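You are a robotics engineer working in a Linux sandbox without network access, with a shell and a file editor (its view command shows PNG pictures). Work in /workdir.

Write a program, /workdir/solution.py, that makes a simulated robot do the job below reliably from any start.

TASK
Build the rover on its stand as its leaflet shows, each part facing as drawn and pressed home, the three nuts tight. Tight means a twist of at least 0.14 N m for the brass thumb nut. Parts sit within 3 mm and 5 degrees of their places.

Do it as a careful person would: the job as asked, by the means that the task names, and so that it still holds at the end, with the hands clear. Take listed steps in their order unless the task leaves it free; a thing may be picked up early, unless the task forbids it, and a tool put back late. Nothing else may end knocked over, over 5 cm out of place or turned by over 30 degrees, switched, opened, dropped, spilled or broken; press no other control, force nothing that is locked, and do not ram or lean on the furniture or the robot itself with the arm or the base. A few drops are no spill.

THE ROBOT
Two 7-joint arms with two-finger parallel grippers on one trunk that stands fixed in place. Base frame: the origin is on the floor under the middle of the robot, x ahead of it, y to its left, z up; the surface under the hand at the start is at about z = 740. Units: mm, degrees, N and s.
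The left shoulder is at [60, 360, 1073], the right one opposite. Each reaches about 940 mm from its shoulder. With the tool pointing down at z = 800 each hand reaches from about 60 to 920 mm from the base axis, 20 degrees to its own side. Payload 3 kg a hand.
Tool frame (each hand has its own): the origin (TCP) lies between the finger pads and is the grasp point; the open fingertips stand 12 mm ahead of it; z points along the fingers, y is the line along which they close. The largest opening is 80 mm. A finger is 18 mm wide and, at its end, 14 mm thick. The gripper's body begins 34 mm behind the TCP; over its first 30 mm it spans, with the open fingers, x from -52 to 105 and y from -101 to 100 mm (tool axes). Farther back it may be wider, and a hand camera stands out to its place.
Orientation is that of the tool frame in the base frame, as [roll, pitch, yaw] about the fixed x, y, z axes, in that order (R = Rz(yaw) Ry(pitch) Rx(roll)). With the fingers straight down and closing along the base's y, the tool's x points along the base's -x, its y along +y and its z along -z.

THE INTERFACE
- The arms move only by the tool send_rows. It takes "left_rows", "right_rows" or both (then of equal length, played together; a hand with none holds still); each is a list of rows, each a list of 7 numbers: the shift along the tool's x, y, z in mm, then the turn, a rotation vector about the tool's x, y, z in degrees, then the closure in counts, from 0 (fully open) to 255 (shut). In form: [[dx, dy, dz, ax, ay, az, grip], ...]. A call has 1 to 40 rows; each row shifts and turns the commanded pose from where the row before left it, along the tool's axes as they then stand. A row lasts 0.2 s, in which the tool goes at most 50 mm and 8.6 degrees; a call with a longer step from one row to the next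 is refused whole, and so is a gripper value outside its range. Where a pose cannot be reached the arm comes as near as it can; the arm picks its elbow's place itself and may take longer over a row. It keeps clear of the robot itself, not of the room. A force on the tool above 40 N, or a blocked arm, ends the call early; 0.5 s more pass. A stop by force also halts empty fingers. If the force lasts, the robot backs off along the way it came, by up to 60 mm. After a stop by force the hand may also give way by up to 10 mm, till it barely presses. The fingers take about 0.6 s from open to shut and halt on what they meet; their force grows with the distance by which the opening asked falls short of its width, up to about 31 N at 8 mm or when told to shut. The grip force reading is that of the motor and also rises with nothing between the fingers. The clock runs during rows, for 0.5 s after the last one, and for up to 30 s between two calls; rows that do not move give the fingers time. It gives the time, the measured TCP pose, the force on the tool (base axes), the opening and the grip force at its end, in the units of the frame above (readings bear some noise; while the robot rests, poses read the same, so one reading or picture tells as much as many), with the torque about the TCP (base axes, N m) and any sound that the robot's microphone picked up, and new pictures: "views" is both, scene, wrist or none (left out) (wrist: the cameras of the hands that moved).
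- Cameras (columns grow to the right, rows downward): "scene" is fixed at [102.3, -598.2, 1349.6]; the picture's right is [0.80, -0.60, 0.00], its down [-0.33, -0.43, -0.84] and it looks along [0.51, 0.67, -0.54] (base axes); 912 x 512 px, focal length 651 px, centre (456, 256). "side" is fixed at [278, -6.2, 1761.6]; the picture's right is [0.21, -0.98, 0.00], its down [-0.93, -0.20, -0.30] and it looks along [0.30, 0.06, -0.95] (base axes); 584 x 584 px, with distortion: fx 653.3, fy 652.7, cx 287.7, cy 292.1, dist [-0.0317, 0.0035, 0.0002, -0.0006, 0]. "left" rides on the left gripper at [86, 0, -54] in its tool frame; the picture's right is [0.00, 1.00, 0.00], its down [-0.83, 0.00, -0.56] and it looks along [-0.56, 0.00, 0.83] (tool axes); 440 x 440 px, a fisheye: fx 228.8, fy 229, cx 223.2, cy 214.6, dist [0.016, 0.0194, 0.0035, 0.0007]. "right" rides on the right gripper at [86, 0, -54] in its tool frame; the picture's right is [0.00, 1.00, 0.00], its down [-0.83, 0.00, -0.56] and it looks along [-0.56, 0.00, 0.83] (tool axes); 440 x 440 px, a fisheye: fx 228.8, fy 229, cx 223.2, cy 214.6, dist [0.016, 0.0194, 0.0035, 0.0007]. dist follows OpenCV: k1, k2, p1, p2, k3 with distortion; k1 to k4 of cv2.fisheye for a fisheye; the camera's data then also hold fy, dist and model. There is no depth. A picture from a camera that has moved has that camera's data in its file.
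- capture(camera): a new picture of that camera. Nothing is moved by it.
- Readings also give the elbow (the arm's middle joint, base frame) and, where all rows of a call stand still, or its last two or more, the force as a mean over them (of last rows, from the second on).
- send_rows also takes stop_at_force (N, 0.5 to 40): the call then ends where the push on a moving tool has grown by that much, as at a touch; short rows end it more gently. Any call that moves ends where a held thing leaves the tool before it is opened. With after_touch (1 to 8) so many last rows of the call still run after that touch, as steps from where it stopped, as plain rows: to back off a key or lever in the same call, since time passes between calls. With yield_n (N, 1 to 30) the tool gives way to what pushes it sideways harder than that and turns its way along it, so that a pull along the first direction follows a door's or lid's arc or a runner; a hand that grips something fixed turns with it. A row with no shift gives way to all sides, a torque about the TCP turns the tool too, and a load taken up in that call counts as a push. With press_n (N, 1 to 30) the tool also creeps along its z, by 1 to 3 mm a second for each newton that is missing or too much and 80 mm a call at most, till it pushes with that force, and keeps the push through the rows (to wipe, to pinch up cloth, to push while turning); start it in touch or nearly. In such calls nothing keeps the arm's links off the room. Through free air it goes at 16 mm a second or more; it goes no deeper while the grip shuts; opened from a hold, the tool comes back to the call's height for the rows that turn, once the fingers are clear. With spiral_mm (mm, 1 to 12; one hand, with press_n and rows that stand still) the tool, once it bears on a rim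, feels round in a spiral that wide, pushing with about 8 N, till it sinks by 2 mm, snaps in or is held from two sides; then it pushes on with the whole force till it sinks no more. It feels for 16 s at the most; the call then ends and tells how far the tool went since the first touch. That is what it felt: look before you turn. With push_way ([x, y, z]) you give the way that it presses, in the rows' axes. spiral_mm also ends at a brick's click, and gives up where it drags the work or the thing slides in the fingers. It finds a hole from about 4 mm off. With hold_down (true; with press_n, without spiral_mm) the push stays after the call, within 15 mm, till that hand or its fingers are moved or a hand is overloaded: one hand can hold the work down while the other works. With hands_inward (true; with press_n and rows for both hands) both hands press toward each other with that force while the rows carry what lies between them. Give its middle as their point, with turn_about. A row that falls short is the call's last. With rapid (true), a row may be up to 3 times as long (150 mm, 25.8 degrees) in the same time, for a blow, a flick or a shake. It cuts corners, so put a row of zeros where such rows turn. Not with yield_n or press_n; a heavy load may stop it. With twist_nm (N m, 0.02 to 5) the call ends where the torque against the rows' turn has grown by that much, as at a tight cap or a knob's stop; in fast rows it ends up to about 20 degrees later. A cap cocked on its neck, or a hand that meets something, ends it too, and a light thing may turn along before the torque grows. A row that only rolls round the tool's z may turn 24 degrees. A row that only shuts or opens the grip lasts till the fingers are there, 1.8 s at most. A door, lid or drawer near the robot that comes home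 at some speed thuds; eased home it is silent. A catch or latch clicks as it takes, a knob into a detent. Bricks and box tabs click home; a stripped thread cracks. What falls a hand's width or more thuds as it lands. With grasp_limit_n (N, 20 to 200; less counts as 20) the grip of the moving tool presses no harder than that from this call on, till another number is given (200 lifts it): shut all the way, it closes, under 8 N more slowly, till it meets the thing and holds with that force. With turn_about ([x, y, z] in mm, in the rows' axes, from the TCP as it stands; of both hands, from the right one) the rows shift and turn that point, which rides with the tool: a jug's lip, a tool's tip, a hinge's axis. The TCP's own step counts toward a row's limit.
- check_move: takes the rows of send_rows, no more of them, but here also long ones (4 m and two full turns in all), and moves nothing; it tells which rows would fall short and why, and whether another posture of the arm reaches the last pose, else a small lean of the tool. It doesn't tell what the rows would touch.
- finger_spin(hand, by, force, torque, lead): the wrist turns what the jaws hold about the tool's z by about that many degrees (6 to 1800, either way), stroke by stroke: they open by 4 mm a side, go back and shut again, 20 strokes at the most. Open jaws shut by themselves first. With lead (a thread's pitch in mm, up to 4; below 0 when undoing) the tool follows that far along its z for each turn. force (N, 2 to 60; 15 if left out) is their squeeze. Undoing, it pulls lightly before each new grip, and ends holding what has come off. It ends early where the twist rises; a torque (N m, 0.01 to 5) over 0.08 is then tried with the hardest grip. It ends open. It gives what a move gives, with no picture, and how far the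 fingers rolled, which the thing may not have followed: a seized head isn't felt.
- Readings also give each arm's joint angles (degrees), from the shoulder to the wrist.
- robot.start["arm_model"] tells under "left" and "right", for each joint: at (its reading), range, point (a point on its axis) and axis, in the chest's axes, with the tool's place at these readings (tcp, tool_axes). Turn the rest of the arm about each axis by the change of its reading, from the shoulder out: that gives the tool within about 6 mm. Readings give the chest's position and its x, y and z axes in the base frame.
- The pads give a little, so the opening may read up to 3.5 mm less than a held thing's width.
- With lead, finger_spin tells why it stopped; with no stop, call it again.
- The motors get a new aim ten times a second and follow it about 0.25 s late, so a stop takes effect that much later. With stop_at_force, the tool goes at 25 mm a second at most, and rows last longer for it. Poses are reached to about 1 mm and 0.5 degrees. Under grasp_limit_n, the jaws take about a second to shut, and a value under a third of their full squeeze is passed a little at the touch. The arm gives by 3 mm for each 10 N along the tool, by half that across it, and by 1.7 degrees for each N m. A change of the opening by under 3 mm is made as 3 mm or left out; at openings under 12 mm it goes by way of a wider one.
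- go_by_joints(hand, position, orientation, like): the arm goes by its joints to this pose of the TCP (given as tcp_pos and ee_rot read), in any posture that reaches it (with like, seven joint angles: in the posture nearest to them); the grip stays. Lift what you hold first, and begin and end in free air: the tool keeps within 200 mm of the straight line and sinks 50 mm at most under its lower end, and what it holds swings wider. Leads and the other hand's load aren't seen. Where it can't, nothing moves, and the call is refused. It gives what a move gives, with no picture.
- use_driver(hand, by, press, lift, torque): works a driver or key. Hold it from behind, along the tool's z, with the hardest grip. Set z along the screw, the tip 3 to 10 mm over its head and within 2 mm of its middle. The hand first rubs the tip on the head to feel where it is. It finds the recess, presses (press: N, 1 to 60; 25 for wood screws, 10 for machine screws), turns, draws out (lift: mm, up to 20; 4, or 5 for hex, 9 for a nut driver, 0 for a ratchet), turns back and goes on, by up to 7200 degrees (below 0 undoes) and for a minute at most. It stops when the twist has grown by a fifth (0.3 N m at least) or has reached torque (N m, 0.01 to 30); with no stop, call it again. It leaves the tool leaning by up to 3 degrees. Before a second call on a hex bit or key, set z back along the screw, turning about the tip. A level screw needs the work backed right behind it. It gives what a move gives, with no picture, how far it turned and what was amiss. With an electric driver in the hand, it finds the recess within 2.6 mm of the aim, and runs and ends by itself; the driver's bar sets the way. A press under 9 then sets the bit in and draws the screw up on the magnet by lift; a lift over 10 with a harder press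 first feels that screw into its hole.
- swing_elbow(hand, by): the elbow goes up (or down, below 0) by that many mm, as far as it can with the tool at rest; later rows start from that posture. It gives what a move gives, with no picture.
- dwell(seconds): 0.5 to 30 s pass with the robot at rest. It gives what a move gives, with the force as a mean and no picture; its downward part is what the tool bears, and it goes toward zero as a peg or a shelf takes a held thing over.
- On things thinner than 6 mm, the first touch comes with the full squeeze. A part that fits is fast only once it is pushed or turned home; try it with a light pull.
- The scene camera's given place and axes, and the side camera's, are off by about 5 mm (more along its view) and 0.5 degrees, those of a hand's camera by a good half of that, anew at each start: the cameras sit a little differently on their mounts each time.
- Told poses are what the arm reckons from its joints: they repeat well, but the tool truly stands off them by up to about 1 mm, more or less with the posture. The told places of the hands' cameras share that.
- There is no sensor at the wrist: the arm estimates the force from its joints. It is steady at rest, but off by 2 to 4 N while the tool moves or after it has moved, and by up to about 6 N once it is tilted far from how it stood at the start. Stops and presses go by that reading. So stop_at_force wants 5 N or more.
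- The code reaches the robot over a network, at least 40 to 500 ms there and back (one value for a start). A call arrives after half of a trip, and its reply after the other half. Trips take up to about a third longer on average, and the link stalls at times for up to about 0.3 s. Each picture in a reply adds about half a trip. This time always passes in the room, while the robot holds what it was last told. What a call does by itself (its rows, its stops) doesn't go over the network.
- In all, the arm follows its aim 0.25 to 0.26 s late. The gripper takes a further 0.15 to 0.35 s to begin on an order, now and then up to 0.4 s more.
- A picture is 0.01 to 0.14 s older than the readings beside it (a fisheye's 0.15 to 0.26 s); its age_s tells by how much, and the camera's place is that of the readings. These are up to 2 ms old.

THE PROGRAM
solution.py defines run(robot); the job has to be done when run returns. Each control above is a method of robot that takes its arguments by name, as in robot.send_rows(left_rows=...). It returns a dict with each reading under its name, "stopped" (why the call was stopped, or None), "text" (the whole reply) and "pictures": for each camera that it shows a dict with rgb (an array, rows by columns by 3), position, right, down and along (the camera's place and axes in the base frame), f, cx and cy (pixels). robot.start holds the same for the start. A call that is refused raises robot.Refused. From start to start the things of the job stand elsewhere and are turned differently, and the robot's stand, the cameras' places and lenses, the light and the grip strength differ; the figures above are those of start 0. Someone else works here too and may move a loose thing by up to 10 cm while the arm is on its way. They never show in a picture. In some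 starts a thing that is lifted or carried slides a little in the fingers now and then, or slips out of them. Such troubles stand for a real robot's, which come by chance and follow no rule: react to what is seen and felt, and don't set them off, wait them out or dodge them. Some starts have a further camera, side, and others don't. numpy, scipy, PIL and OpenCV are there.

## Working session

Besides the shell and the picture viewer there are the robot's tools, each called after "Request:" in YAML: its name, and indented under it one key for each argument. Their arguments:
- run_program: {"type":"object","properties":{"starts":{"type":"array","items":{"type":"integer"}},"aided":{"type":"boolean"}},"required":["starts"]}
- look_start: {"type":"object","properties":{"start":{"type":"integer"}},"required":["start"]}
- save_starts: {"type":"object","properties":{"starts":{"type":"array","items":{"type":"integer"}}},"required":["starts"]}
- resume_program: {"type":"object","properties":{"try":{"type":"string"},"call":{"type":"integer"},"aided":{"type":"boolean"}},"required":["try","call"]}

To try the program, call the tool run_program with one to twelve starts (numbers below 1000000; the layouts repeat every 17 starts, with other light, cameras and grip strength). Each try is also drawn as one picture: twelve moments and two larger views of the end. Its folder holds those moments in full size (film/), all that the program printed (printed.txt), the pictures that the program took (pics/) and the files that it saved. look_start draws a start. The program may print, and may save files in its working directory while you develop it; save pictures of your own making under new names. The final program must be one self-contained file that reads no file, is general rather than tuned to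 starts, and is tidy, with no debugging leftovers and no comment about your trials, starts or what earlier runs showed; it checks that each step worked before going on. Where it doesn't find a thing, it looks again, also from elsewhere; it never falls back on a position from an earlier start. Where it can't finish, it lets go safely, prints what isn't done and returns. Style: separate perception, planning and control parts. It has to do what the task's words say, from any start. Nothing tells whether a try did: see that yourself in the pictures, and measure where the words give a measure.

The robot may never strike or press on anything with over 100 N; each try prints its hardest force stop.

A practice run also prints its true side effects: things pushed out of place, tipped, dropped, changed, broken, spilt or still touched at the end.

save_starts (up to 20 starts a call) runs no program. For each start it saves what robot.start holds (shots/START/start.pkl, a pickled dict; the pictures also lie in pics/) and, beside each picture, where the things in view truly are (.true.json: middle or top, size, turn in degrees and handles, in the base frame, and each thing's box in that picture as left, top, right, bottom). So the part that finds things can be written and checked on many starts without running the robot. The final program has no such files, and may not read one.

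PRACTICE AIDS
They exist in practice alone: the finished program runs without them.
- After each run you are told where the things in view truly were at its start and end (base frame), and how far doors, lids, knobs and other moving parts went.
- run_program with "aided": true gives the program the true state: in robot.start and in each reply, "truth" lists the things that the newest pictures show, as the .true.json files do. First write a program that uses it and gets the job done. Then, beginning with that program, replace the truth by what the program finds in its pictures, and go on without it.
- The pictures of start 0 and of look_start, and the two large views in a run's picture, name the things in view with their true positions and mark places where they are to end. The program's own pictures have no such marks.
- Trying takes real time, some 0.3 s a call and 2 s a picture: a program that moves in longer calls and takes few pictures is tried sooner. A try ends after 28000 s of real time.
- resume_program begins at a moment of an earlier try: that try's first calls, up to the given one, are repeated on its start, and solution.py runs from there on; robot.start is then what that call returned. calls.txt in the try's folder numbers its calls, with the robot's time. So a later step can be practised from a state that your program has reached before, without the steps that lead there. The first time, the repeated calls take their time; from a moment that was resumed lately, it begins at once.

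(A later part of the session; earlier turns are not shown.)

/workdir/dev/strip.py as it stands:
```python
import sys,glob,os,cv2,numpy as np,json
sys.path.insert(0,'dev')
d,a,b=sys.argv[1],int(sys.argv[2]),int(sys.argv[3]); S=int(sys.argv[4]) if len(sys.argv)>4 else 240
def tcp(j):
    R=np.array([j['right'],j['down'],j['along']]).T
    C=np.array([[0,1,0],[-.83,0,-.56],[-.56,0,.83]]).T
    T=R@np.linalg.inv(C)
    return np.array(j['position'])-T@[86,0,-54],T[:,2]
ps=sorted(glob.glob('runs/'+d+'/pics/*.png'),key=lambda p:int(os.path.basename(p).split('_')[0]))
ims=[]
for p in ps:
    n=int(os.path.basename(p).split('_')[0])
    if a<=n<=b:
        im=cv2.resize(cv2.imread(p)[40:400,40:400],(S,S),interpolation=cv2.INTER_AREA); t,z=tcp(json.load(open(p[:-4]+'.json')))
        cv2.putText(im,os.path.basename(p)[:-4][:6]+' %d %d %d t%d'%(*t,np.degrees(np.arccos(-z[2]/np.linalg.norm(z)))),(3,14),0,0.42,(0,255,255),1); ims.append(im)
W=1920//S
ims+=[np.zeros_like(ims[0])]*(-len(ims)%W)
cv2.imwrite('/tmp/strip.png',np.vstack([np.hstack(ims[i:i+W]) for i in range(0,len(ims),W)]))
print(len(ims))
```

View /tmp/m.png

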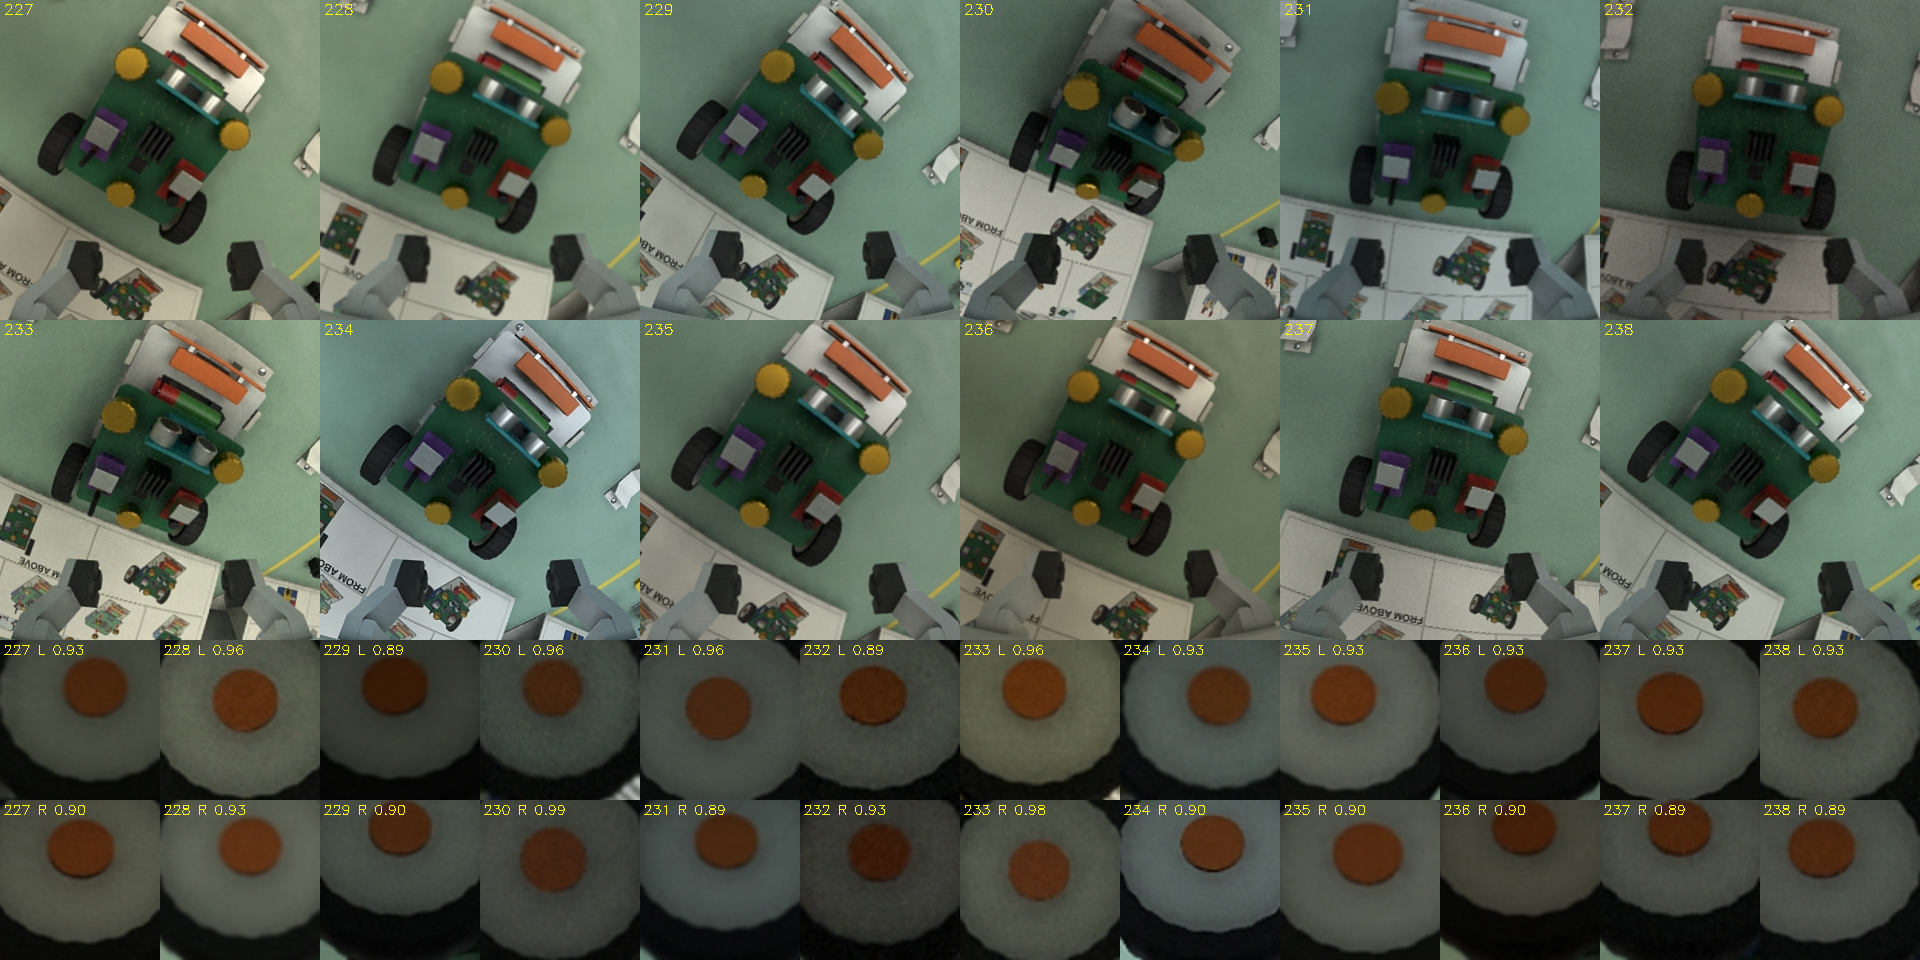

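View /tmp/extra.png

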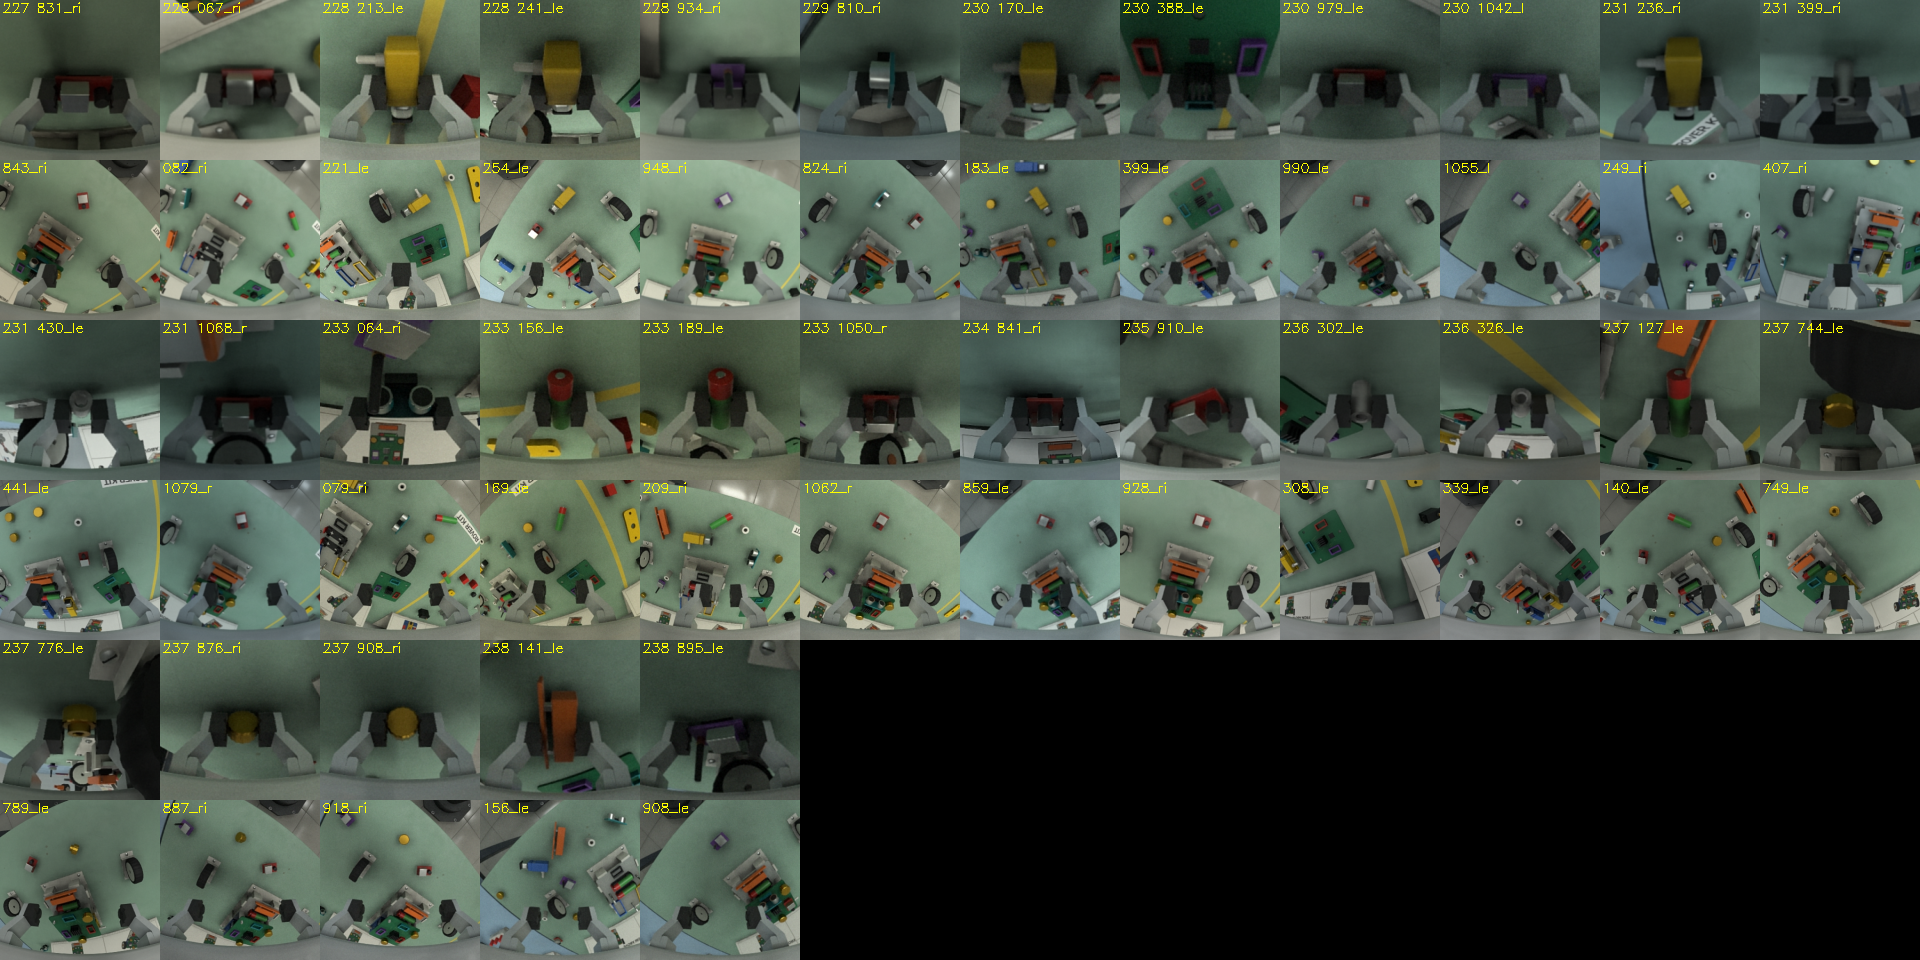

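Request:
run_program:
  starts: [239,240,241,242,243,244,245,246,247,248,249,250]

```text
start 239: the program ran to its end; ended at 1594 s after 912 calls; force stops 0; side effects: none; picture: runs/026_start239/film.png
truly, at the start (base frame, mm): controller deck middle [761.0, 223.0, 750.0], turned -100.0 degrees; spacer sleeve middle [503.0, -288.0, 754.0], turned 176.0 degrees; spacer sleeve middle [550.0, -5.0, 754.0], turned 4.0 degrees; spacer sleeve middle [673.0, -216.0, 754.0], turned 2.0 degrees; yellow gear motor middle [693.0, 110.0, 751.0], turned 1.0 degrees; rover wheel middle [606.0, 145.0, 771.0], turned 0.0 degrees; battery middle [657.0, 275.0, 747.0], turned -79.0 degrees; blue gear motor middle [644.0, -261.0, 751.0], turned 89.0 degrees; rover wheel middle [606.0, -185.0, 771.0], turned -180.0 degrees; battery middle [478.0, 233.0, 747.0], turned -76.0 degrees; brass thumb nut middle [511.0, -236.0, 748.0], turned -13.0 degrees; brass thumb nut middle [468.0, 70.0, 748.0], turned 155.0 degrees; brass thumb nut middle [665.0, -131.0, 748.0], turned 97.0 degrees; driver module middle [737.0, -193.0, 750.0], turned 143.0 degrees; radio module middle [497.0, -63.0, 760.0], turned 65.0 degrees; range sensor middle [840.0, -276.0, 754.0], turned 108.0 degrees
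truly, at the end (base frame, mm): controller deck middle [696.0, -20.0, 808.0], turned -91.0 degrees; spacer sleeve middle [656.0, -60.0, 784.0], turned -141.0 degrees; spacer sleeve middle [738.0, -20.0, 784.0], turned 2.0 degrees; spacer sleeve middle [656.0, 22.0, 784.0], turned 70.0 degrees; yellow gear motor middle [724.0, 19.0, 781.0], turned -90.0 degrees; rover wheel middle [744.0, 44.0, 781.0], turned 180.0 degrees; battery middle [640.0, -20.0, 779.0], turned -90.0 degrees; blue gear motor middle [724.0, -57.0, 781.0], turned -90.0 degrees; rover wheel middle [744.0, -83.0, 781.0], turned 180.0 degrees; brass thumb nut middle [656.0, -61.0, 809.0], turned 54.0 degrees; brass thumb nut middle [738.0, -19.0, 809.0], turned 171.0 degrees; brass thumb nut middle [656.0, 21.0, 809.0], turned 78.0 degrees; driver module middle [709.0, 13.0, 812.0], turned -90.0 degrees; radio module middle [708.0, -53.0, 821.0], turned -89.0 degrees; range sensor middle [651.0, -19.0, 816.0], turned -90.0 degrees; bumper middle [609.0, -20.0, 779.0], turned -90.0 degrees

start 240: the program ran to its end; ended at 2155 s after 1302 calls; force stops 0; side effects: none; picture: runs/026_start240/film.png
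truly, at the start (base frame, mm): controller deck middle [844.0, 175.0, 750.0], turned 173.0 degrees; spacer sleeve middle [799.0, 83.0, 754.0], turned 176.0 degrees; spacer sleeve middle [641.0, -123.0, 754.0], turned -46.0 degrees; spacer sleeve middle [805.0, -231.0, 754.0], turned -3.0 degrees; yellow gear motor middle [606.0, 165.0, 751.0], turned -86.0 degrees; rover wheel middle [706.0, 145.0, 771.0], turned 0.0 degrees; battery middle [678.0, 252.0, 747.0], turned -101.0 degrees; blue gear motor middle [784.0, -125.0, 751.0], turned 72.0 degrees; rover wheel middle [706.0, -185.0, 771.0], turned -180.0 degrees; battery middle [583.0, 258.0, 747.0], turned -110.0 degrees; brass thumb nut middle [605.0, -235.0, 748.0], turned -30.0 degrees; brass thumb nut middle [615.0, 24.0, 748.0], turned 51.0 degrees; brass thumb nut middle [691.0, 79.0, 748.0], turned -8.0 degrees; driver module middle [870.0, -121.0, 750.0], turned 104.0 degrees; radio module middle [704.0, -132.0, 760.0], turned -136.0 degrees; range sensor middle [829.0, -299.0, 754.0], turned -139.0 degrees
truly, at the end (base frame, mm): controller deck middle [796.0, -19.0, 808.0], turned -90.0 degrees; spacer sleeve middle [756.0, 22.0, 784.0], turned 157.0 degrees; spacer sleeve middle [838.0, -19.0, 784.0], turned 64.0 degrees; spacer sleeve middle [756.0, -60.0, 784.0], turned 62.0 degrees; yellow gear motor middle [824.0, 19.0, 781.0], turned -89.0 degrees; rover wheel middle [844.0, 44.0, 781.0], turned -179.0 degrees; battery middle [740.0, -20.0, 779.0], turned -90.0 degrees; blue gear motor middle [824.0, -57.0, 781.0], turned -89.0 degrees; rover wheel middle [845.0, -82.0, 781.0], turned 1.0 degrees; battery middle [772.0, -19.0, 779.0], turned -90.0 degrees; brass thumb nut middle [838.0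, -19.0, 809.0], turned -101.0 degrees; brass thumb nut middle [756.0, 21.0, 809.0], turned 29.0 degrees; brass thumb nut middle [756.0, -61.0, 809.0], turned -9.0 degrees; driver module middle [808.0, 14.0, 812.0], turned -90.0 degrees; radio module middle [808.0, -52.0, 821.0], turned -90.0 degrees; range sensor middle [751.0, -19.0, 816.0], turned -89.0 degrees

start 241: the program ran to its end; ended at 1825 s after 1041 calls; force stops 0; side effects: none; picture: runs/026_start241/film.png
truly, at the start (base frame, mm): controller deck middle [766.0, 197.0, 750.0], turned 109.0 degrees; spacer sleeve middle [539.0, -133.0, 754.0], turned -3.0 degrees; spacer sleeve middle [594.0, -91.0, 754.0], turned -38.0 degrees; spacer sleeve middle [723.0, -154.0, 754.0], turned 165.0 degrees; yellow gear motor middle [637.0, 233.0, 751.0], turned -78.0 degrees; rover wheel middle [656.0, 95.0, 771.0], turned 0.0 degrees; battery middle [664.0, 155.0, 747.0], turned -73.0 degrees; blue gear motor middle [575.0, -13.0, 751.0], turned -152.0 degrees; rover wheel middle [656.0, -235.0, 771.0], turned -180.0 degrees; battery middle [551.0, 195.0, 747.0], turned -97.0 degrees; brass thumb nut middle [556.0, 78.0, 748.0], turned 156.0 degrees; brass thumb nut middle [524.0, -193.0, 748.0], turned -92.0 degrees; brass thumb nut middle [678.0, -331.0, 748.0], turned -107.0 degrees; driver module middle [768.0, -203.0, 750.0], turned 128.0 degrees; radio module middle [799.0, -326.0, 760.0], turned 70.0 degrees; range sensor middle [769.0, 76.0, 754.0], turned -89.0 degrees
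truly, at the end (base frame, mm): controller deck middle [746.0, -70.0, 808.0], turned -90.0 degrees; spacer sleeve middle [789.0, -69.0, 784.0], turned -121.0 degrees; spacer sleeve middle [706.0, -29.0, 784.0], turned -62.0 degrees; spacer sleeve middle [706.0, -111.0, 784.0], turned 168.0 degrees; yellow gear motor middle [774.0, -32.0, 781.0], turned -90.0 degrees; rover wheel middle [794.0, -6.0, 781.0], turned -180.0 degrees; battery middle [722.0, -70.0, 779.0], turned -90.0 degrees; blue gear motor middle [774.0, -108.0, 781.0], turned -90.0 degrees; rover wheel middle [795.0, -132.0, 781.0], turned 177.0 degrees; battery middle [690.0, -70.0, 779.0], turned -90.0 degrees; brass thumb nut middle [788.0, -69.0, 809.0], turned 157.0 degrees; brass thumb nut middle [706.0, -111.0, 809.0], turned -33.0 degrees; brass thumb nut middle [706.0, -29.0, 809.0], turned -80.0 degrees; driver module middle [758.0, -37.0, 812.0], turned -90.0 degrees; radio module middle [758.0, -103.0, 821.0], turned -90.0 degrees; range sensor middle [701.0, -70.0, 816.0], turned -90.0 degrees

start 242: the program ran to its end; ended at 1660 s after 937 calls; force stops 0; side effects: none; picture: runs/026_start242/film.png
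truly, at the start (base frame, mm): controller deck middle [746.0, 104.0, 750.0], turned -93.0 degrees; spacer sleeve middle [559.0, -194.0, 754.0], turned 42.0 degrees; spacer sleeve middle [758.0, 4.0, 754.0], turned -19.0 degrees; spacer sleeve middle [600.0, -226.0, 754.0], turned 104.0 degrees; yellow gear motor middle [621.0, 145.0, 751.0], turned -86.0 degrees; rover wheel middle [606.0, 45.0, 771.0], turned 0.0 degrees; battery middle [534.0, 177.0, 747.0], turned -106.0 degrees; blue gear motor middle [764.0, -274.0, 751.0], turned -132.0 degrees; rover wheel middle [606.0, -285.0, 771.0], turned -180.0 degrees; battery middle [472.0, 27.0, 747.0], turned -118.0 degrees; brass thumb nut middle [661.0, -231.0, 748.0], turned -120.0 degrees; brass thumb nut middle [563.0, -367.0, 748.0], turned 174.0 degrees; brass thumb nut middle [540.0, -68.0, 748.0], turned 34.0 degrees; driver module middle [771.0, -377.0, 750.0], turned -169.0 degrees; radio module middle [493.0, -311.0, 760.0], turned -162.0 degrees; range sensor middle [536.0, -232.0, 754.0], turned 11.0 degrees
truly, at the end (base frame, mm): controller deck middle [696.0, -119.0, 808.0], turned -90.0 degrees; spacer sleeve middle [656.0, -78.0, 784.0], turned 41.0 degrees; spacer sleeve middle [656.0, -160.0, 784.0], turned 43.0 degrees; spacer sleeve middle [738.0, -119.0, 784.0], turned 95.0 degrees; yellow gear motor middle [724.0, -81.0, 781.0], turned -90.0 degrees; rover wheel middle [744.0, -56.0, 781.0], turned 1.0 degrees; battery middle [672.0, -119.0, 779.0], turned -90.0 degrees; blue gear motor middle [724.0, -157.0, 781.0], turned -90.0 degrees; rover wheel middle [744.0, -182.0, 781.0], turned 0.0 degrees; battery middle [640.0, -120.0, 779.0], turned -90.0 degrees; brass thumb nut middle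 [656.0, -160.0, 809.0], turned -114.0 degrees; brass thumb nut middle [656.0, -78.0, 809.0], turned -123.0 degrees; brass thumb nut middle [738.0, -119.0, 809.0], turned 53.0 degrees; driver module middle [708.0, -86.0, 812.0], turned -90.0 degrees; radio module middle [708.0, -152.0, 821.0], turned -90.0 degrees; range sensor middle [651.0, -119.0, 816.0], turned -90.0 degrees

start 243: the program ran to its end; ended at 1604 s after 1008 calls; force stops 0; side effects: none; picture: runs/026_start243/film.png
truly, at the start (base frame, mm): controller deck middle [790.0, 195.0, 750.0], turned 132.0 degrees; spacer sleeve middle [793.0, -158.0, 754.0], turned 127.0 degrees; spacer sleeve middle [554.0, -69.0, 754.0], turned -155.0 degrees; spacer sleeve middle [634.0, 36.0, 754.0], turned 171.0 degrees; yellow gear motor middle [695.0, 33.0, 751.0], turned -108.0 degrees; rover wheel middle [656.0, 95.0, 771.0], turned 0.0 degrees; battery middle [607.0, 177.0, 747.0], turned -117.0 degrees; blue gear motor middle [822.0, -338.0, 751.0], turned -80.0 degrees; rover wheel middle [656.0, -235.0, 771.0], turned -180.0 degrees; battery middle [532.0, 172.0, 747.0], turned -109.0 degrees; brass thumb nut middle [590.0, -240.0, 748.0], turned 28.0 degrees; brass thumb nut middle [546.0, 62.0, 748.0], turned 73.0 degrees; brass thumb nut middle [500.0, -122.0, 748.0], turned -57.0 degrees; driver module middle [631.0, -173.0, 750.0], turned 106.0 degrees; radio module middle [654.0, -334.0, 760.0], turned -20.0 degrees; range sensor middle [848.0, 23.0, 754.0], turned 108.0 degrees
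truly, at the end (base frame, mm): controller deck middle [746.0, -69.0, 808.0], turned -90.0 degrees; spacer sleeve middle [707.0, -111.0, 784.0], turned 100.0 degrees; spacer sleeve middle [706.0, -29.0, 784.0], turned -178.0 degrees; spacer sleeve middle [788.0, -69.0, 784.0], turned -168.0 degrees; yellow gear motor middle [774.0, -31.0, 781.0], turned -89.0 degrees; rover wheel middle [794.0, -6.0, 781.0], turned -179.0 degrees; battery middle [690.0, -70.0, 780.0], turned -90.0 degrees; blue gear motor middle [775.0, -107.0, 781.0], turned -90.0 degrees; rover wheel middle [795.0, -132.0, 781.0], turned 180.0 degrees; battery middle [722.0, -70.0, 779.0], turned -89.0 degrees; brass thumb nut middle [707.0, -111.0, 809.0], turned -32.0 degrees; brass thumb nut middle [788.0, -69.0, 809.0], turned 47.0 degrees; brass thumb nut middle [706.0, -29.0, 809.0], turned -139.0 degrees; driver module middle [758.0, -36.0, 812.0], turned -89.0 degrees; radio module middle [758.0, -102.0, 821.0], turned -89.0 degrees; range sensor middle [701.0, -70.0, 816.0], turned -90.0 degrees

start 244: the program ran to its end; ended at 1583 s after 1042 calls; force stops 0; side effects: none; picture: runs/026_start244/film.png
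truly, at the start (base frame, mm): controller deck middle [741.0, 200.0, 750.0], turned -140.0 degrees; spacer sleeve middle [537.0, -214.0, 754.0], turned 58.0 degrees; spacer sleeve middle [800.0, 18.0, 754.0], turned -117.0 degrees; spacer sleeve middle [609.0, -167.0, 754.0], turned 175.0 degrees; yellow gear motor middle [598.0, 245.0, 751.0], turned 167.0 degrees; rover wheel middle [606.0, 95.0, 771.0], turned 0.0 degrees; battery middle [525.0, 78.0, 747.0], turned -114.0 degrees; blue gear motor middle [486.0, -283.0, 751.0], turned -24.0 degrees; rover wheel middle [606.0, -235.0, 771.0], turned -180.0 degrees; battery middle [542.0, 232.0, 747.0], turned -116.0 degrees; brass thumb nut middle [463.0, 7.0, 748.0], turned -112.0 degrees; brass thumb nut middle [725.0, -261.0, 748.0], turned 8.0 degrees; brass thumb nut middle [903.0, -361.0, 748.0], turned -57.0 degrees; driver module middle [693.0, -198.0, 750.0], turned 85.0 degrees; radio module middle [715.0, -360.0, 760.0], turned -152.0 degrees; range sensor middle [683.0, 57.0, 754.0], turned 128.0 degrees
truly, at the end (base frame, mm): controller deck middle [697.0, -69.0, 808.0], turned -90.0 degrees; spacer sleeve middle [656.0, -29.0, 784.0], turned 130.0 degrees; spacer sleeve middle [657.0, -111.0, 784.0], turned -35.0 degrees; spacer sleeve middle [739.0, -69.0, 784.0], turned 170.0 degrees; yellow gear motor middle [724.0, -31.0, 781.0], turned -89.0 degrees; rover wheel middle [744.0, -6.0, 781.0], turned -180.0 degrees; battery middle [640.0, -70.0, 779.0], turned -90.0 degrees; blue gear motor middle [725.0, -107.0, 781.0], turned -89.0 degrees; rover wheel middle [745.0, -132.0, 781.0], turned -180.0 degrees; battery middle [672.0, -70.0, 779.0], turned -90.0 degrees; brass thumb nut middle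 [738.0, -69.0, 809.0], turned -15.0 degrees; brass thumb nut middle [656.0, -29.0, 809.0], turned -174.0 degrees; brass thumb nut middle [657.0, -111.0, 809.0], turned -4.0 degrees; driver module middle [708.0, -36.0, 812.0], turned -90.0 degrees; radio module middle [709.0, -102.0, 821.0], turned -89.0 degrees; range sensor middle [651.0, -70.0, 816.0], turned -89.0 degrees

start 245: the program ran to its end; ended at 1986 s after 1188 calls; force stops 0; side effects: none; picture: runs/026_start245/film.png
truly, at the start (base frame, mm): controller deck middle [799.0, 139.0, 750.0], turned 176.0 degrees; spacer sleeve middle [573.0, -308.0, 754.0], turned -154.0 degrees; spacer sleeve middle [661.0, 246.0, 754.0], turned 59.0 degrees; spacer sleeve middle [818.0, -250.0, 754.0], turned 103.0 degrees; yellow gear motor middle [595.0, 237.0, 751.0], turned 102.0 degrees; rover wheel middle [656.0, 95.0, 771.0], turned 0.0 degrees; battery middle [594.0, 103.0, 747.0], turned -106.0 degrees; blue gear motor middle [548.0, -222.0, 751.0], turned -89.0 degrees; rover wheel middle [656.0, -235.0, 771.0], turned -180.0 degrees; battery middle [527.0, 54.0, 747.0], turned -116.0 degrees; brass thumb nut middle [639.0, -367.0, 748.0], turned 134.0 degrees; brass thumb nut middle [855.0, -216.0, 748.0], turned -12.0 degrees; brass thumb nut middle [743.0, -240.0, 748.0], turned 11.0 degrees; driver module middle [860.0, -157.0, 750.0], turned 156.0 degrees; radio module middle [907.0, -328.0, 760.0], turned -83.0 degrees; range sensor middle [620.0, -181.0, 754.0], turned 16.0 degrees
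truly, at the end (base frame, mm): controller deck middle [746.0, -70.0, 808.0], turned -90.0 degrees; spacer sleeve middle [706.0, -111.0, 784.0], turned 127.0 degrees; spacer sleeve middle [706.0, -29.0, 784.0], turned 34.0 degrees; spacer sleeve middle [788.0, -70.0, 784.0], turned 127.0 degrees; yellow gear motor middle [774.0, -32.0, 781.0], turned -90.0 degrees; rover wheel middle [656.0, 95.0, 771.0], turned 0.0 degrees; battery middle [722.0, -70.0, 779.0], turned -90.0 degrees; blue gear motor middle [774.0, -108.0, 781.0], turned -90.0 degrees; rover wheel middle [656.0, -235.0, 771.0], turned -180.0 degrees; battery middle [690.0, -70.0, 779.0], turned -90.0 degrees; brass thumb nut middle [706.0, -29.0, 809.0], turned -177.0 degrees; brass thumb nut middle [706.0, -111.0, 809.0], turned 65.0 degrees; brass thumb nut middle [788.0, -70.0, 809.0], turned 15.0 degrees; driver module middle [858.0, -85.0, 750.0], turned 157.0 degrees; radio module middle [907.0, -328.0, 760.0], turned -83.0 degrees; range sensor middle [701.0, -70.0, 816.0], turned -90.0 degrees
Not done: driver module, radio module, left wheel, right wheel (there is no way to take the part).

start 246: the program ran to its end; ended at 1458 s after 1046 calls; force stops 0; side effects: none; picture: runs/026_start246/film.png
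truly, at the start (base frame, mm): controller deck middle [720.0, 247.0, 750.0], turned 91.0 degrees; spacer sleeve middle [788.0, -67.0, 754.0], turned 44.0 degrees; spacer sleeve middle [500.0, 322.0, 754.0], turned 6.0 degrees; spacer sleeve middle [617.0, 141.0, 754.0], turned -35.0 degrees; yellow gear motor middle [760.0, 132.0, 751.0], turned -47.0 degrees; rover wheel middle [606.0, 195.0, 771.0], turned 0.0 degrees; battery middle [541.0, 301.0, 747.0], turned -113.0 degrees; blue gear motor middle [508.0, -47.0, 751.0], turned -156.0 degrees; rover wheel middle [606.0, -135.0, 771.0], turned -180.0 degrees; battery middle [501.0, 173.0, 747.0], turned -99.0 degrees; brass thumb nut middle [584.0, -212.0, 748.0], turned -29.0 degrees; brass thumb nut middle [525.0, -210.0, 748.0], turned 6.0 degrees; brass thumb nut middle [793.0, -249.0, 748.0], turned -159.0 degrees; driver module middle [497.0, 50.0, 750.0], turned 89.0 degrees; radio module middle [713.0, -163.0, 760.0], turned -112.0 degrees; range sensor middle [872.0, -250.0, 754.0], turned 41.0 degrees
truly, at the end (base frame, mm): controller deck middle [696.0, 31.0, 808.0], turned -90.0 degrees; spacer sleeve middle [656.0, 71.0, 784.0], turned 139.0 degrees; spacer sleeve middle [656.0, -11.0, 784.0], turned -78.0 degrees; spacer sleeve middle [738.0, 31.0, 784.0], turned -52.0 degrees; yellow gear motor middle [724.0, 69.0, 781.0], turned -90.0 degrees; rover wheel middle [744.0, 94.0, 781.0], turned -180.0 degrees; battery middle [640.0, 30.0, 779.0], turned -90.0 degrees; blue gear motor middle [725.0, -7.0, 781.0], turned -90.0 degrees; rover wheel middle [745.0, -32.0, 781.0], turned 1.0 degrees; battery middle [672.0, 30.0, 779.0], turned -90.0 degrees; brass thumb nut middle [656.0, 71.0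, 809.0], turned -2.0 degrees; brass thumb nut middle [657.0, -11.0, 809.0], turned 73.0 degrees; brass thumb nut middle [738.0, 31.0, 809.0], turned -114.0 degrees; driver module middle [708.0, 64.0, 812.0], turned -89.0 degrees; radio module middle [708.0, -2.0, 821.0], turned -89.0 degrees; range sensor middle [651.0, 31.0, 816.0], turned -89.0 degrees

start 247: the program ran to its end; ended at 1863 s after 1164 calls; force stops 0; side effects: none; picture: runs/026_start247/film.png
truly, at the start (base frame, mm): controller deck middle [825.0, 314.0, 750.0], turned 91.0 degrees; spacer sleeve middle [653.0, -211.0, 754.0], turned 83.0 degrees; spacer sleeve middle [736.0, 334.0, 754.0], turned -98.0 degrees; spacer sleeve middle [599.0, -74.0, 754.0], turned -107.0 degrees; yellow gear motor middle [828.0, 180.0, 751.0], turned 12.0 degrees; rover wheel middle [706.0, 195.0, 771.0], turned 0.0 degrees; battery middle [634.0, 281.0, 747.0], turned -103.0 degrees; blue gear motor middle [566.0, 134.0, 751.0], turned 161.0 degrees; rover wheel middle [706.0, -135.0, 771.0], turned -180.0 degrees; battery middle [585.0, 249.0, 747.0], turned -85.0 degrees; brass thumb nut middle [739.0, 126.0, 748.0], turned -150.0 degrees; brass thumb nut middle [630.0, -149.0, 748.0], turned 150.0 degrees; brass thumb nut middle [607.0, 25.0, 748.0], turned -137.0 degrees; driver module middle [879.0, 192.0, 750.0], turned -162.0 degrees; radio module middle [644.0, -79.0, 760.0], turned -45.0 degrees; range sensor middle [712.0, -63.0, 754.0], turned -113.0 degrees
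truly, at the end (base frame, mm): controller deck middle [796.0, 30.0, 808.0], turned -90.0 degrees; spacer sleeve middle [757.0, -11.0, 784.0], turned 144.0 degrees; spacer sleeve middle [838.0, 31.0, 784.0], turned 110.0 degrees; spacer sleeve middle [756.0, 71.0, 784.0], turned -139.0 degrees; yellow gear motor middle [824.0, 69.0, 781.0], turned -89.0 degrees; rover wheel middle [844.0, 94.0, 781.0], turned -179.0 degrees; battery middle [740.0, 30.0, 779.0], turned -89.0 degrees; blue gear motor middle [825.0, -7.0, 781.0], turned -90.0 degrees; rover wheel middle [845.0, -32.0, 781.0], turned 0.0 degrees; battery middle [772.0, 30.0, 779.0], turned -89.0 degrees; brass thumb nut middle [838.0, 31.0, 809.0], turned -74.0 degrees; brass thumb nut middle [757.0, -11.0, 809.0], turned -168.0 degrees; brass thumb nut middle [756.0, 71.0, 809.0], turned -167.0 degrees; driver module middle [808.0, 64.0, 812.0], turned -89.0 degrees; radio module middle [808.0, -3.0, 821.0], turned -89.0 degrees; range sensor middle [751.0, 30.0, 816.0], turned -89.0 degrees

start 248: the program ran to its end; ended at 1656 s after 1116 calls; force stops 0; side effects: none; picture: runs/026_start248/film.png
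truly, at the start (base frame, mm): controller deck middle [775.0, 157.0, 750.0], turned -67.0 degrees; spacer sleeve middle [595.0, -119.0, 754.0], turned -53.0 degrees; spacer sleeve middle [518.0, -203.0, 754.0], turned 86.0 degrees; spacer sleeve middle [644.0, -270.0, 754.0], turned 118.0 degrees; yellow gear motor middle [552.0, 149.0, 751.0], turned 178.0 degrees; rover wheel middle [656.0, 145.0, 771.0], turned 0.0 degrees; battery middle [630.0, 202.0, 747.0], turned -87.0 degrees; blue gear motor middle [729.0, -130.0, 751.0], turned -99.0 degrees; rover wheel middle [656.0, -185.0, 771.0], turned -180.0 degrees; battery middle [592.0, 275.0, 747.0], turned -104.0 degrees; brass thumb nut middle [517.0, 25.0, 748.0], turned -144.0 degrees; brass thumb nut middle [500.0, -50.0, 748.0], turned 61.0 degrees; brass thumb nut middle [549.0, -59.0, 748.0], turned 89.0 degrees; driver module middle [647.0, 88.0, 750.0], turned 85.0 degrees; radio module middle [736.0, -248.0, 760.0], turned 146.0 degrees; range sensor middle [824.0, -247.0, 754.0], turned -16.0 degrees
truly, at the end (base frame, mm): controller deck middle [747.0, -19.0, 808.0], turned -90.0 degrees; spacer sleeve middle [707.0, 21.0, 784.0], turned -77.0 degrees; spacer sleeve middle [706.0, -61.0, 784.0], turned 4.0 degrees; spacer sleeve middle [789.0, -19.0, 784.0], turned 74.0 degrees; yellow gear motor middle [774.0, 19.0, 781.0], turned -90.0 degrees; rover wheel middle [794.0, 44.0, 781.0], turned 1.0 degrees; battery middle [690.0, -20.0, 779.0], turned -90.0 degrees; blue gear motor middle [774.0, -57.0, 781.0], turned -90.0 degrees; rover wheel middle [794.0, -82.0, 781.0], turned 179.0 degrees; battery middle [722.0, -20.0, 779.0], turned -90.0 degrees; brass thumb nut middle [788.0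, -19.0, 809.0], turned 107.0 degrees; brass thumb nut middle [706.0, 21.0, 809.0], turned -12.0 degrees; brass thumb nut middle [706.0, -61.0, 809.0], turned 102.0 degrees; driver module middle [759.0, 14.0, 812.0], turned -91.0 degrees; radio module middle [759.0, -52.0, 821.0], turned -91.0 degrees; range sensor middle [701.0, -19.0, 816.0], turned -90.0 degrees

start 249: the program ran to its end; ended at 1739 s after 1040 calls; force stops 0; side effects: none; picture: runs/026_start249/film.png
truly, at the start (base frame, mm): controller deck middle [749.0, 145.0, 750.0], turned 0.0 degrees; spacer sleeve middle [517.0, 177.0, 754.0], turned 7.0 degrees; spacer sleeve middle [461.0, 96.0, 754.0], turned -178.0 degrees; spacer sleeve middle [511.0, -294.0, 754.0], turned 7.0 degrees; yellow gear motor middle [643.0, 197.0, 751.0], turned -135.0 degrees; rover wheel middle [606.0, 95.0, 771.0], turned 0.0 degrees; battery middle [520.0, 57.0, 747.0], turned -122.0 degrees; blue gear motor middle [552.0, -374.0, 751.0], turned -13.0 degrees; rover wheel middle [606.0, -235.0, 771.0], turned -180.0 degrees; battery middle [467.0, 203.0, 747.0], turned -73.0 degrees; brass thumb nut middle [542.0, -123.0, 748.0], turned -100.0 degrees; brass thumb nut middle [628.0, -172.0, 748.0], turned -58.0 degrees; brass thumb nut middle [688.0, -221.0, 748.0], turned -72.0 degrees; driver module middle [519.0, -10.0, 750.0], turned 43.0 degrees; radio module middle [529.0, -221.0, 760.0], turned -148.0 degrees; range sensor middle [631.0, -326.0, 754.0], turned -116.0 degrees
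truly, at the end (base frame, mm): controller deck middle [696.0, -69.0, 808.0], turned -90.0 degrees; spacer sleeve middle [656.0, -28.0, 784.0], turned 83.0 degrees; spacer sleeve middle [656.0, -110.0, 784.0], turned 131.0 degrees; spacer sleeve middle [738.0, -69.0, 784.0], turned 38.0 degrees; yellow gear motor middle [724.0, -31.0, 781.0], turned -89.0 degrees; rover wheel middle [743.0, -6.0, 781.0], turned 2.0 degrees; battery middle [640.0, -70.0, 779.0], turned -90.0 degrees; blue gear motor middle [724.0, -107.0, 781.0], turned -89.0 degrees; rover wheel middle [744.0, -132.0, 781.0], turned 1.0 degrees; battery middle [672.0, -70.0, 780.0], turned -89.0 degrees; brass thumb nut middle [656.0, -29.0, 809.0], turned -172.0 degrees; brass thumb nut middle [656.0, -111.0, 809.0], turned -44.0 degrees; brass thumb nut middle [738.0, -69.0, 809.0], turned -92.0 degrees; driver module middle [708.0, -36.0, 812.0], turned -89.0 degrees; radio module middle [708.0, -102.0, 821.0], turned -91.0 degrees; range sensor middle [651.0, -69.0, 816.0], turned -90.0 degrees

start 250: the program ran to its end; ended at 1904 s after 1344 calls; force stops 0; side effects: none; picture: runs/026_start250/film.png
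truly, at the start (base frame, mm): controller deck middle [829.0, 130.0, 750.0], turned -81.0 degrees; spacer sleeve middle [562.0, -247.0, 754.0], turned 166.0 degrees; spacer sleeve middle [749.0, -164.0, 754.0], turned -22.0 degrees; spacer sleeve middle [583.0, -11.0, 754.0], turned -109.0 degrees; yellow gear motor middle [629.0, -99.0, 751.0], turned -176.0 degrees; rover wheel middle [706.0, 95.0, 771.0], turned 0.0 degrees; battery middle [572.0, 102.0, 747.0], turned -57.0 degrees; blue gear motor middle [793.0, -348.0, 751.0], turned -164.0 degrees; rover wheel middle [706.0, -235.0, 771.0], turned -180.0 degrees; battery middle [682.0, 234.0, 747.0], turned -106.0 degrees; brass thumb nut middle [612.0, -275.0, 748.0], turned 110.0 degrees; brass thumb nut middle [628.0, 102.0, 748.0], turned 83.0 degrees; brass thumb nut middle [890.0, -277.0, 748.0], turned 136.0 degrees; driver module middle [766.0, -276.0, 750.0], turned -128.0 degrees; radio module middle [798.0, -192.0, 760.0], turned -111.0 degrees; range sensor middle [851.0, -181.0, 754.0], turned -81.0 degrees
truly, at the end (base frame, mm): controller deck middle [796.0, -70.0, 808.0], turned -91.0 degrees; spacer sleeve middle [757.0, -28.0, 784.0], turned -142.0 degrees; spacer sleeve middle [756.0, -110.0, 784.0], turned -34.0 degrees; spacer sleeve middle [839.0, -70.0, 784.0], turned 11.0 degrees; yellow gear motor middle [824.0, -32.0, 781.0], turned -91.0 degrees; rover wheel middle [844.0, -7.0, 781.0], turned 179.0 degrees; battery middle [740.0, -70.0, 779.0], turned -90.0 degrees; blue gear motor middle [824.0, -108.0, 781.0], turned -90.0 degrees; rover wheel middle [844.0, -133.0, 781.0], turned 0.0 degrees; battery middle [772.0, -70.0, 779.0], turned -90.0 degrees; brass thumb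 nut middle [756.0, -111.0, 809.0], turned 177.0 degrees; brass thumb nut middle [756.0, -29.0, 809.0], turned 138.0 degrees; brass thumb nut middle [838.0, -70.0, 809.0], turned 134.0 degrees; driver module middle [809.0, -37.0, 812.0], turned -90.0 degrees; radio module middle [808.0, -103.0, 821.0], turned -90.0 degrees; range sensor middle [751.0, -69.0, 816.0], turned -91.0 degrees
```

```bash
cd /workdir; cp solution.py solution_025.py; python3 dev/strip.py 026_start245 50 135 240
```

```text
16
```

View /tmp/strip.png

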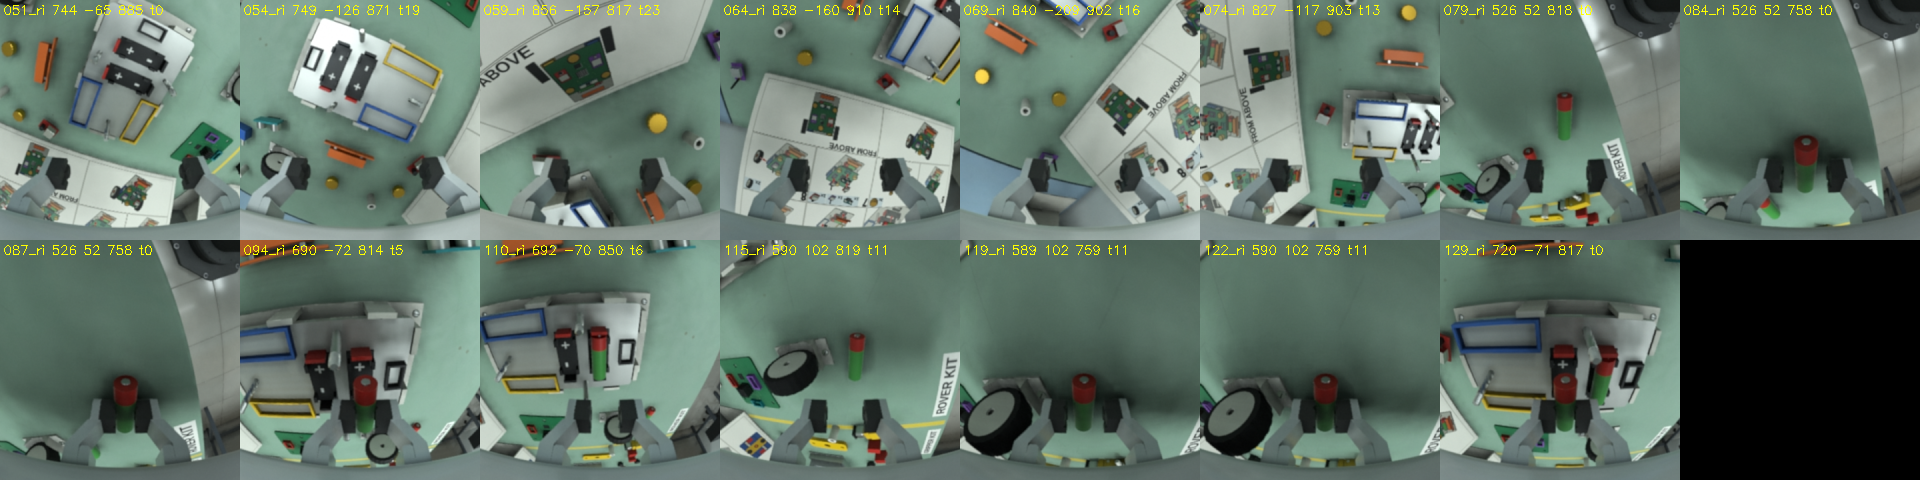

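```bash
cd /workdir; cat dev/t_rand.py; cat dev/rl.py | head -40; ls runs | grep -E "^02[0-3]" | tr '\n' ' '
```

```text
"""planning only, on made-up layouts: python3 dev/t_rand.py first last"""
exec(open('/workdir/dev/t_plan.py').read().split('for st in [int')[0])
for f in ('g_arm','h_job'): exec(''.join(l for l in open(f'/workdir/src/{f}.py') if not l.rstrip().endswith('#dev')))
from scipy.spatial import cKDTree
import types
POS={}
for st in range(17):
    C,T=truth(st)
    for k,p in T: POS.setdefault(k,[]).append(p[:2,3]-C[:2,3])
ALL=np.vstack([v for k,v in POS.items() if k not in('wheel',)])
def layout(seed):
    rng=np.random.default_rng(seed); C=shift(rng.choice([680,730,780]),rng.choice([30,-20,-70,-120]),770); B=FB(C)
    T=[('wheel',shift(C[0,3]-75,C[1,3]+s*165,771)@turn(z=90+90*s)) for s in(1,-1)]
    fixed=[('chassis',C),('stand',C)]+[('cradle',p) for k,p in T]
    pts=[carry(p,cloud(k,3))[:,:2] for k,p in T+fixed[2:]]; S=cKDTree(carry(C,cloud('stand',3))[:,:2])
    for k in ['deck','battery','battery','bumper','yellow motor','blue motor']+['sleeve']*3+['nut']*3+['sensor','driver','radio']:
        tree=cKDTree(np.vstack(pts))
        while True:
            src=np.array(POS[k]) if k in('deck','battery') or (k!='bumper' and rng.random()<.5) else ALL
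            xy=src[rng.integers(len(src))]+rng.normal(0,18,2)
            p=shift(*(C[:2,3]+xy),740)@turn(z=rng.uniform(-40,40) if k=='battery' else rng.uniform(0,360)); q=carry(p,cloud(k,3))[:,:2]; r=q-C[:2,3]
            if r[:,0].min()<-245 or r[:,1].min()<-318 or r[:,1].max()>345 or ((r[:,0]>138)&(r[:,1]>-215)).any() or p[0,3]>908: continue
            if tree.query(q)[0].min()>=20 and S.query(q)[0].min()>=11: break
        T.append((k,p)); pts.append(q)
    return C,T,B,fixed
class Fake(Builder):
    def __init__(s,seed):
        C,T,B,fixed=layout(seed); s.arms={k:types.SimpleNamespace(linkage=v,load=None) for k,v in LK.items()}
        w=s.work=Workplace.__new__(Workplace); w.chassis=w.stand=C; w.bench=B; w.fitted=[]; w.impostors=[]; w.loose=[Find(k,p,1.0) for k,p in T]; w.cradles=[p for k,p in T if k=='wheel']
        s.shunned,s.last_seen,s.trouble,s.chance,s.notes=[],{},'',np.random.default_rng(0),[]; s.robot=types.SimpleNamespace(Refused=KeyError); s.C=C; s.jolted=False
    def take(s,find,tr):
        s.work.loose.remove(find); s.held=find
        if tr.cost>7 or tr.pick.cost>4.5: s.notes.append(f'{find.kind}@{(find.pose[:2,3]-s.C[:2,3]).round()} {tr.cost:.0f}/{tr.pick.cost:.0f}{" rough" if tr.grasp.rough else ""}')
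    def insert(s,arm,step,place): s.work.fitted.append(step)
    def set_down(s,arm,hold): s.work.loose.append(Find(s.held.kind,hold.part,1.0)); s.notes.append('~')
    def lose(s,find,suspect=False): s.notes.append(f'STUCK {find.kind}@{(find.pose[:2,3]-s.C[:2,3]).round()}'); raise IndexError
    def finish(s,step): return True
    def check_stock(s): pass
if __name__=='__main__':
  for seed in range(int(sys.argv[1]),int(sys.argv[2])):
    t=time.time(); b=Fake(seed); ok=False
    try:
        b.clear_the_way(); ok=all(b.do(step) for step in STEPS)
    except IndexError: pass
    print(seed,b.C[:2,3],'ok' if ok else 'FAIL '+b.trouble,' '.join(b.notes),f'{time.time()-t:.0f}s',flush=True)
"""offline access to the pictures of a full run"""
exec(open('/workdir/dev/lib.py').read())
def log(*a): pass
def keep(*a): pass
def records(run):
    f=open(f'/workdir/runs/{run}/views.pkl','rb'); out=[]
    while True:
        try: out.append(pickle.load(f))
        except EOFError: return out
def told(d):
    T=shift(*d['position']); T[:3,:3]=Rotation.from_matrix(np.array([d['right'],d['down'],d['along']]).T).as_matrix(); return T
class Run:
    def __init__(s,name):
        s.name=name; s.start=int(name.split('start')[1]); s.dir=f'/workdir/runs/{name}'
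        s.files=sorted((f for f in glob.glob(s.dir+'/pics/*.png') if '/000_' not in f),key=lambda f:int(f.split('/')[-1].split('_')[0]))
        s.R=records(name); s.cams={}; s.rel={}; s.text=open(s.dir+'/log.txt').read()
        for r in s.R:
            if r['side'] not in s.cams:
                d=readpic(s.files[r['pic']-1]); c=s.cams[r['side']]=Camera(d); c.mount=r['mount']; c.bench=r['bench']; s.rel[r['side']]=inverse(told(d))@r['tool']
        m=re.search(r'\[(\d+) t=\d+\] chassis \[([-\d. ]+)\] stand \[([-\d. ]+)\]',s.text); s.survey_end=int(m[1])
        s.chassis,s.stand=(nudge(np.array(m[k].split(),float)) for k in(2,3))
    def num(s,f): return int(f.split('/')[-1].split('_')[0])
    def view(s,f,width=80):
        d=readpic(f); side=f.split('_')[-1][:-4]
        if side not in s.cams: s.cams[side]=Camera(d); s.rel[side]=next(iter(s.rel.values()))
        return View(s.cams[side],d,told(d)@s.rel[side],width)
    def survey(s): return [s.view(f) for f in s.files[:s.count()]]
    def count(s): return s.survey_end-len({int(m) for m in re.findall(r'\[(\d+) t=\d+\]    \. ',s.text) if int(m)<=s.survey_end})
    def rec(s,r):
        v=View(s.cams[r['side']],readpic(s.files[r['pic']-1]),r['tool'],r['width'])
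        return v,[([Solid(MATERIALS[m],p,h,ro) for m,p,h,ro in shape],pose) for shape,pose in r['scene']]
    def line(s,call,word): return re.search(rf'\[{call} t=\d+\] +({word}.*)',s.text)[1]
RUNS=[os.path.basename(p) for p in sorted(glob.glob('/workdir/runs/01[0-9]_start*'))] if (os:=__import__('os')) else 0
020_start203 020_start204 020_start205 020_start206 020_start207 020_start208 020_start209 020_start210 020_start211 020_start212 020_start213 020_start214 021_start204 022_start189 022_start196 022_start198 022_start204 022_start206 022_start207 022_start213 023_start198 
```

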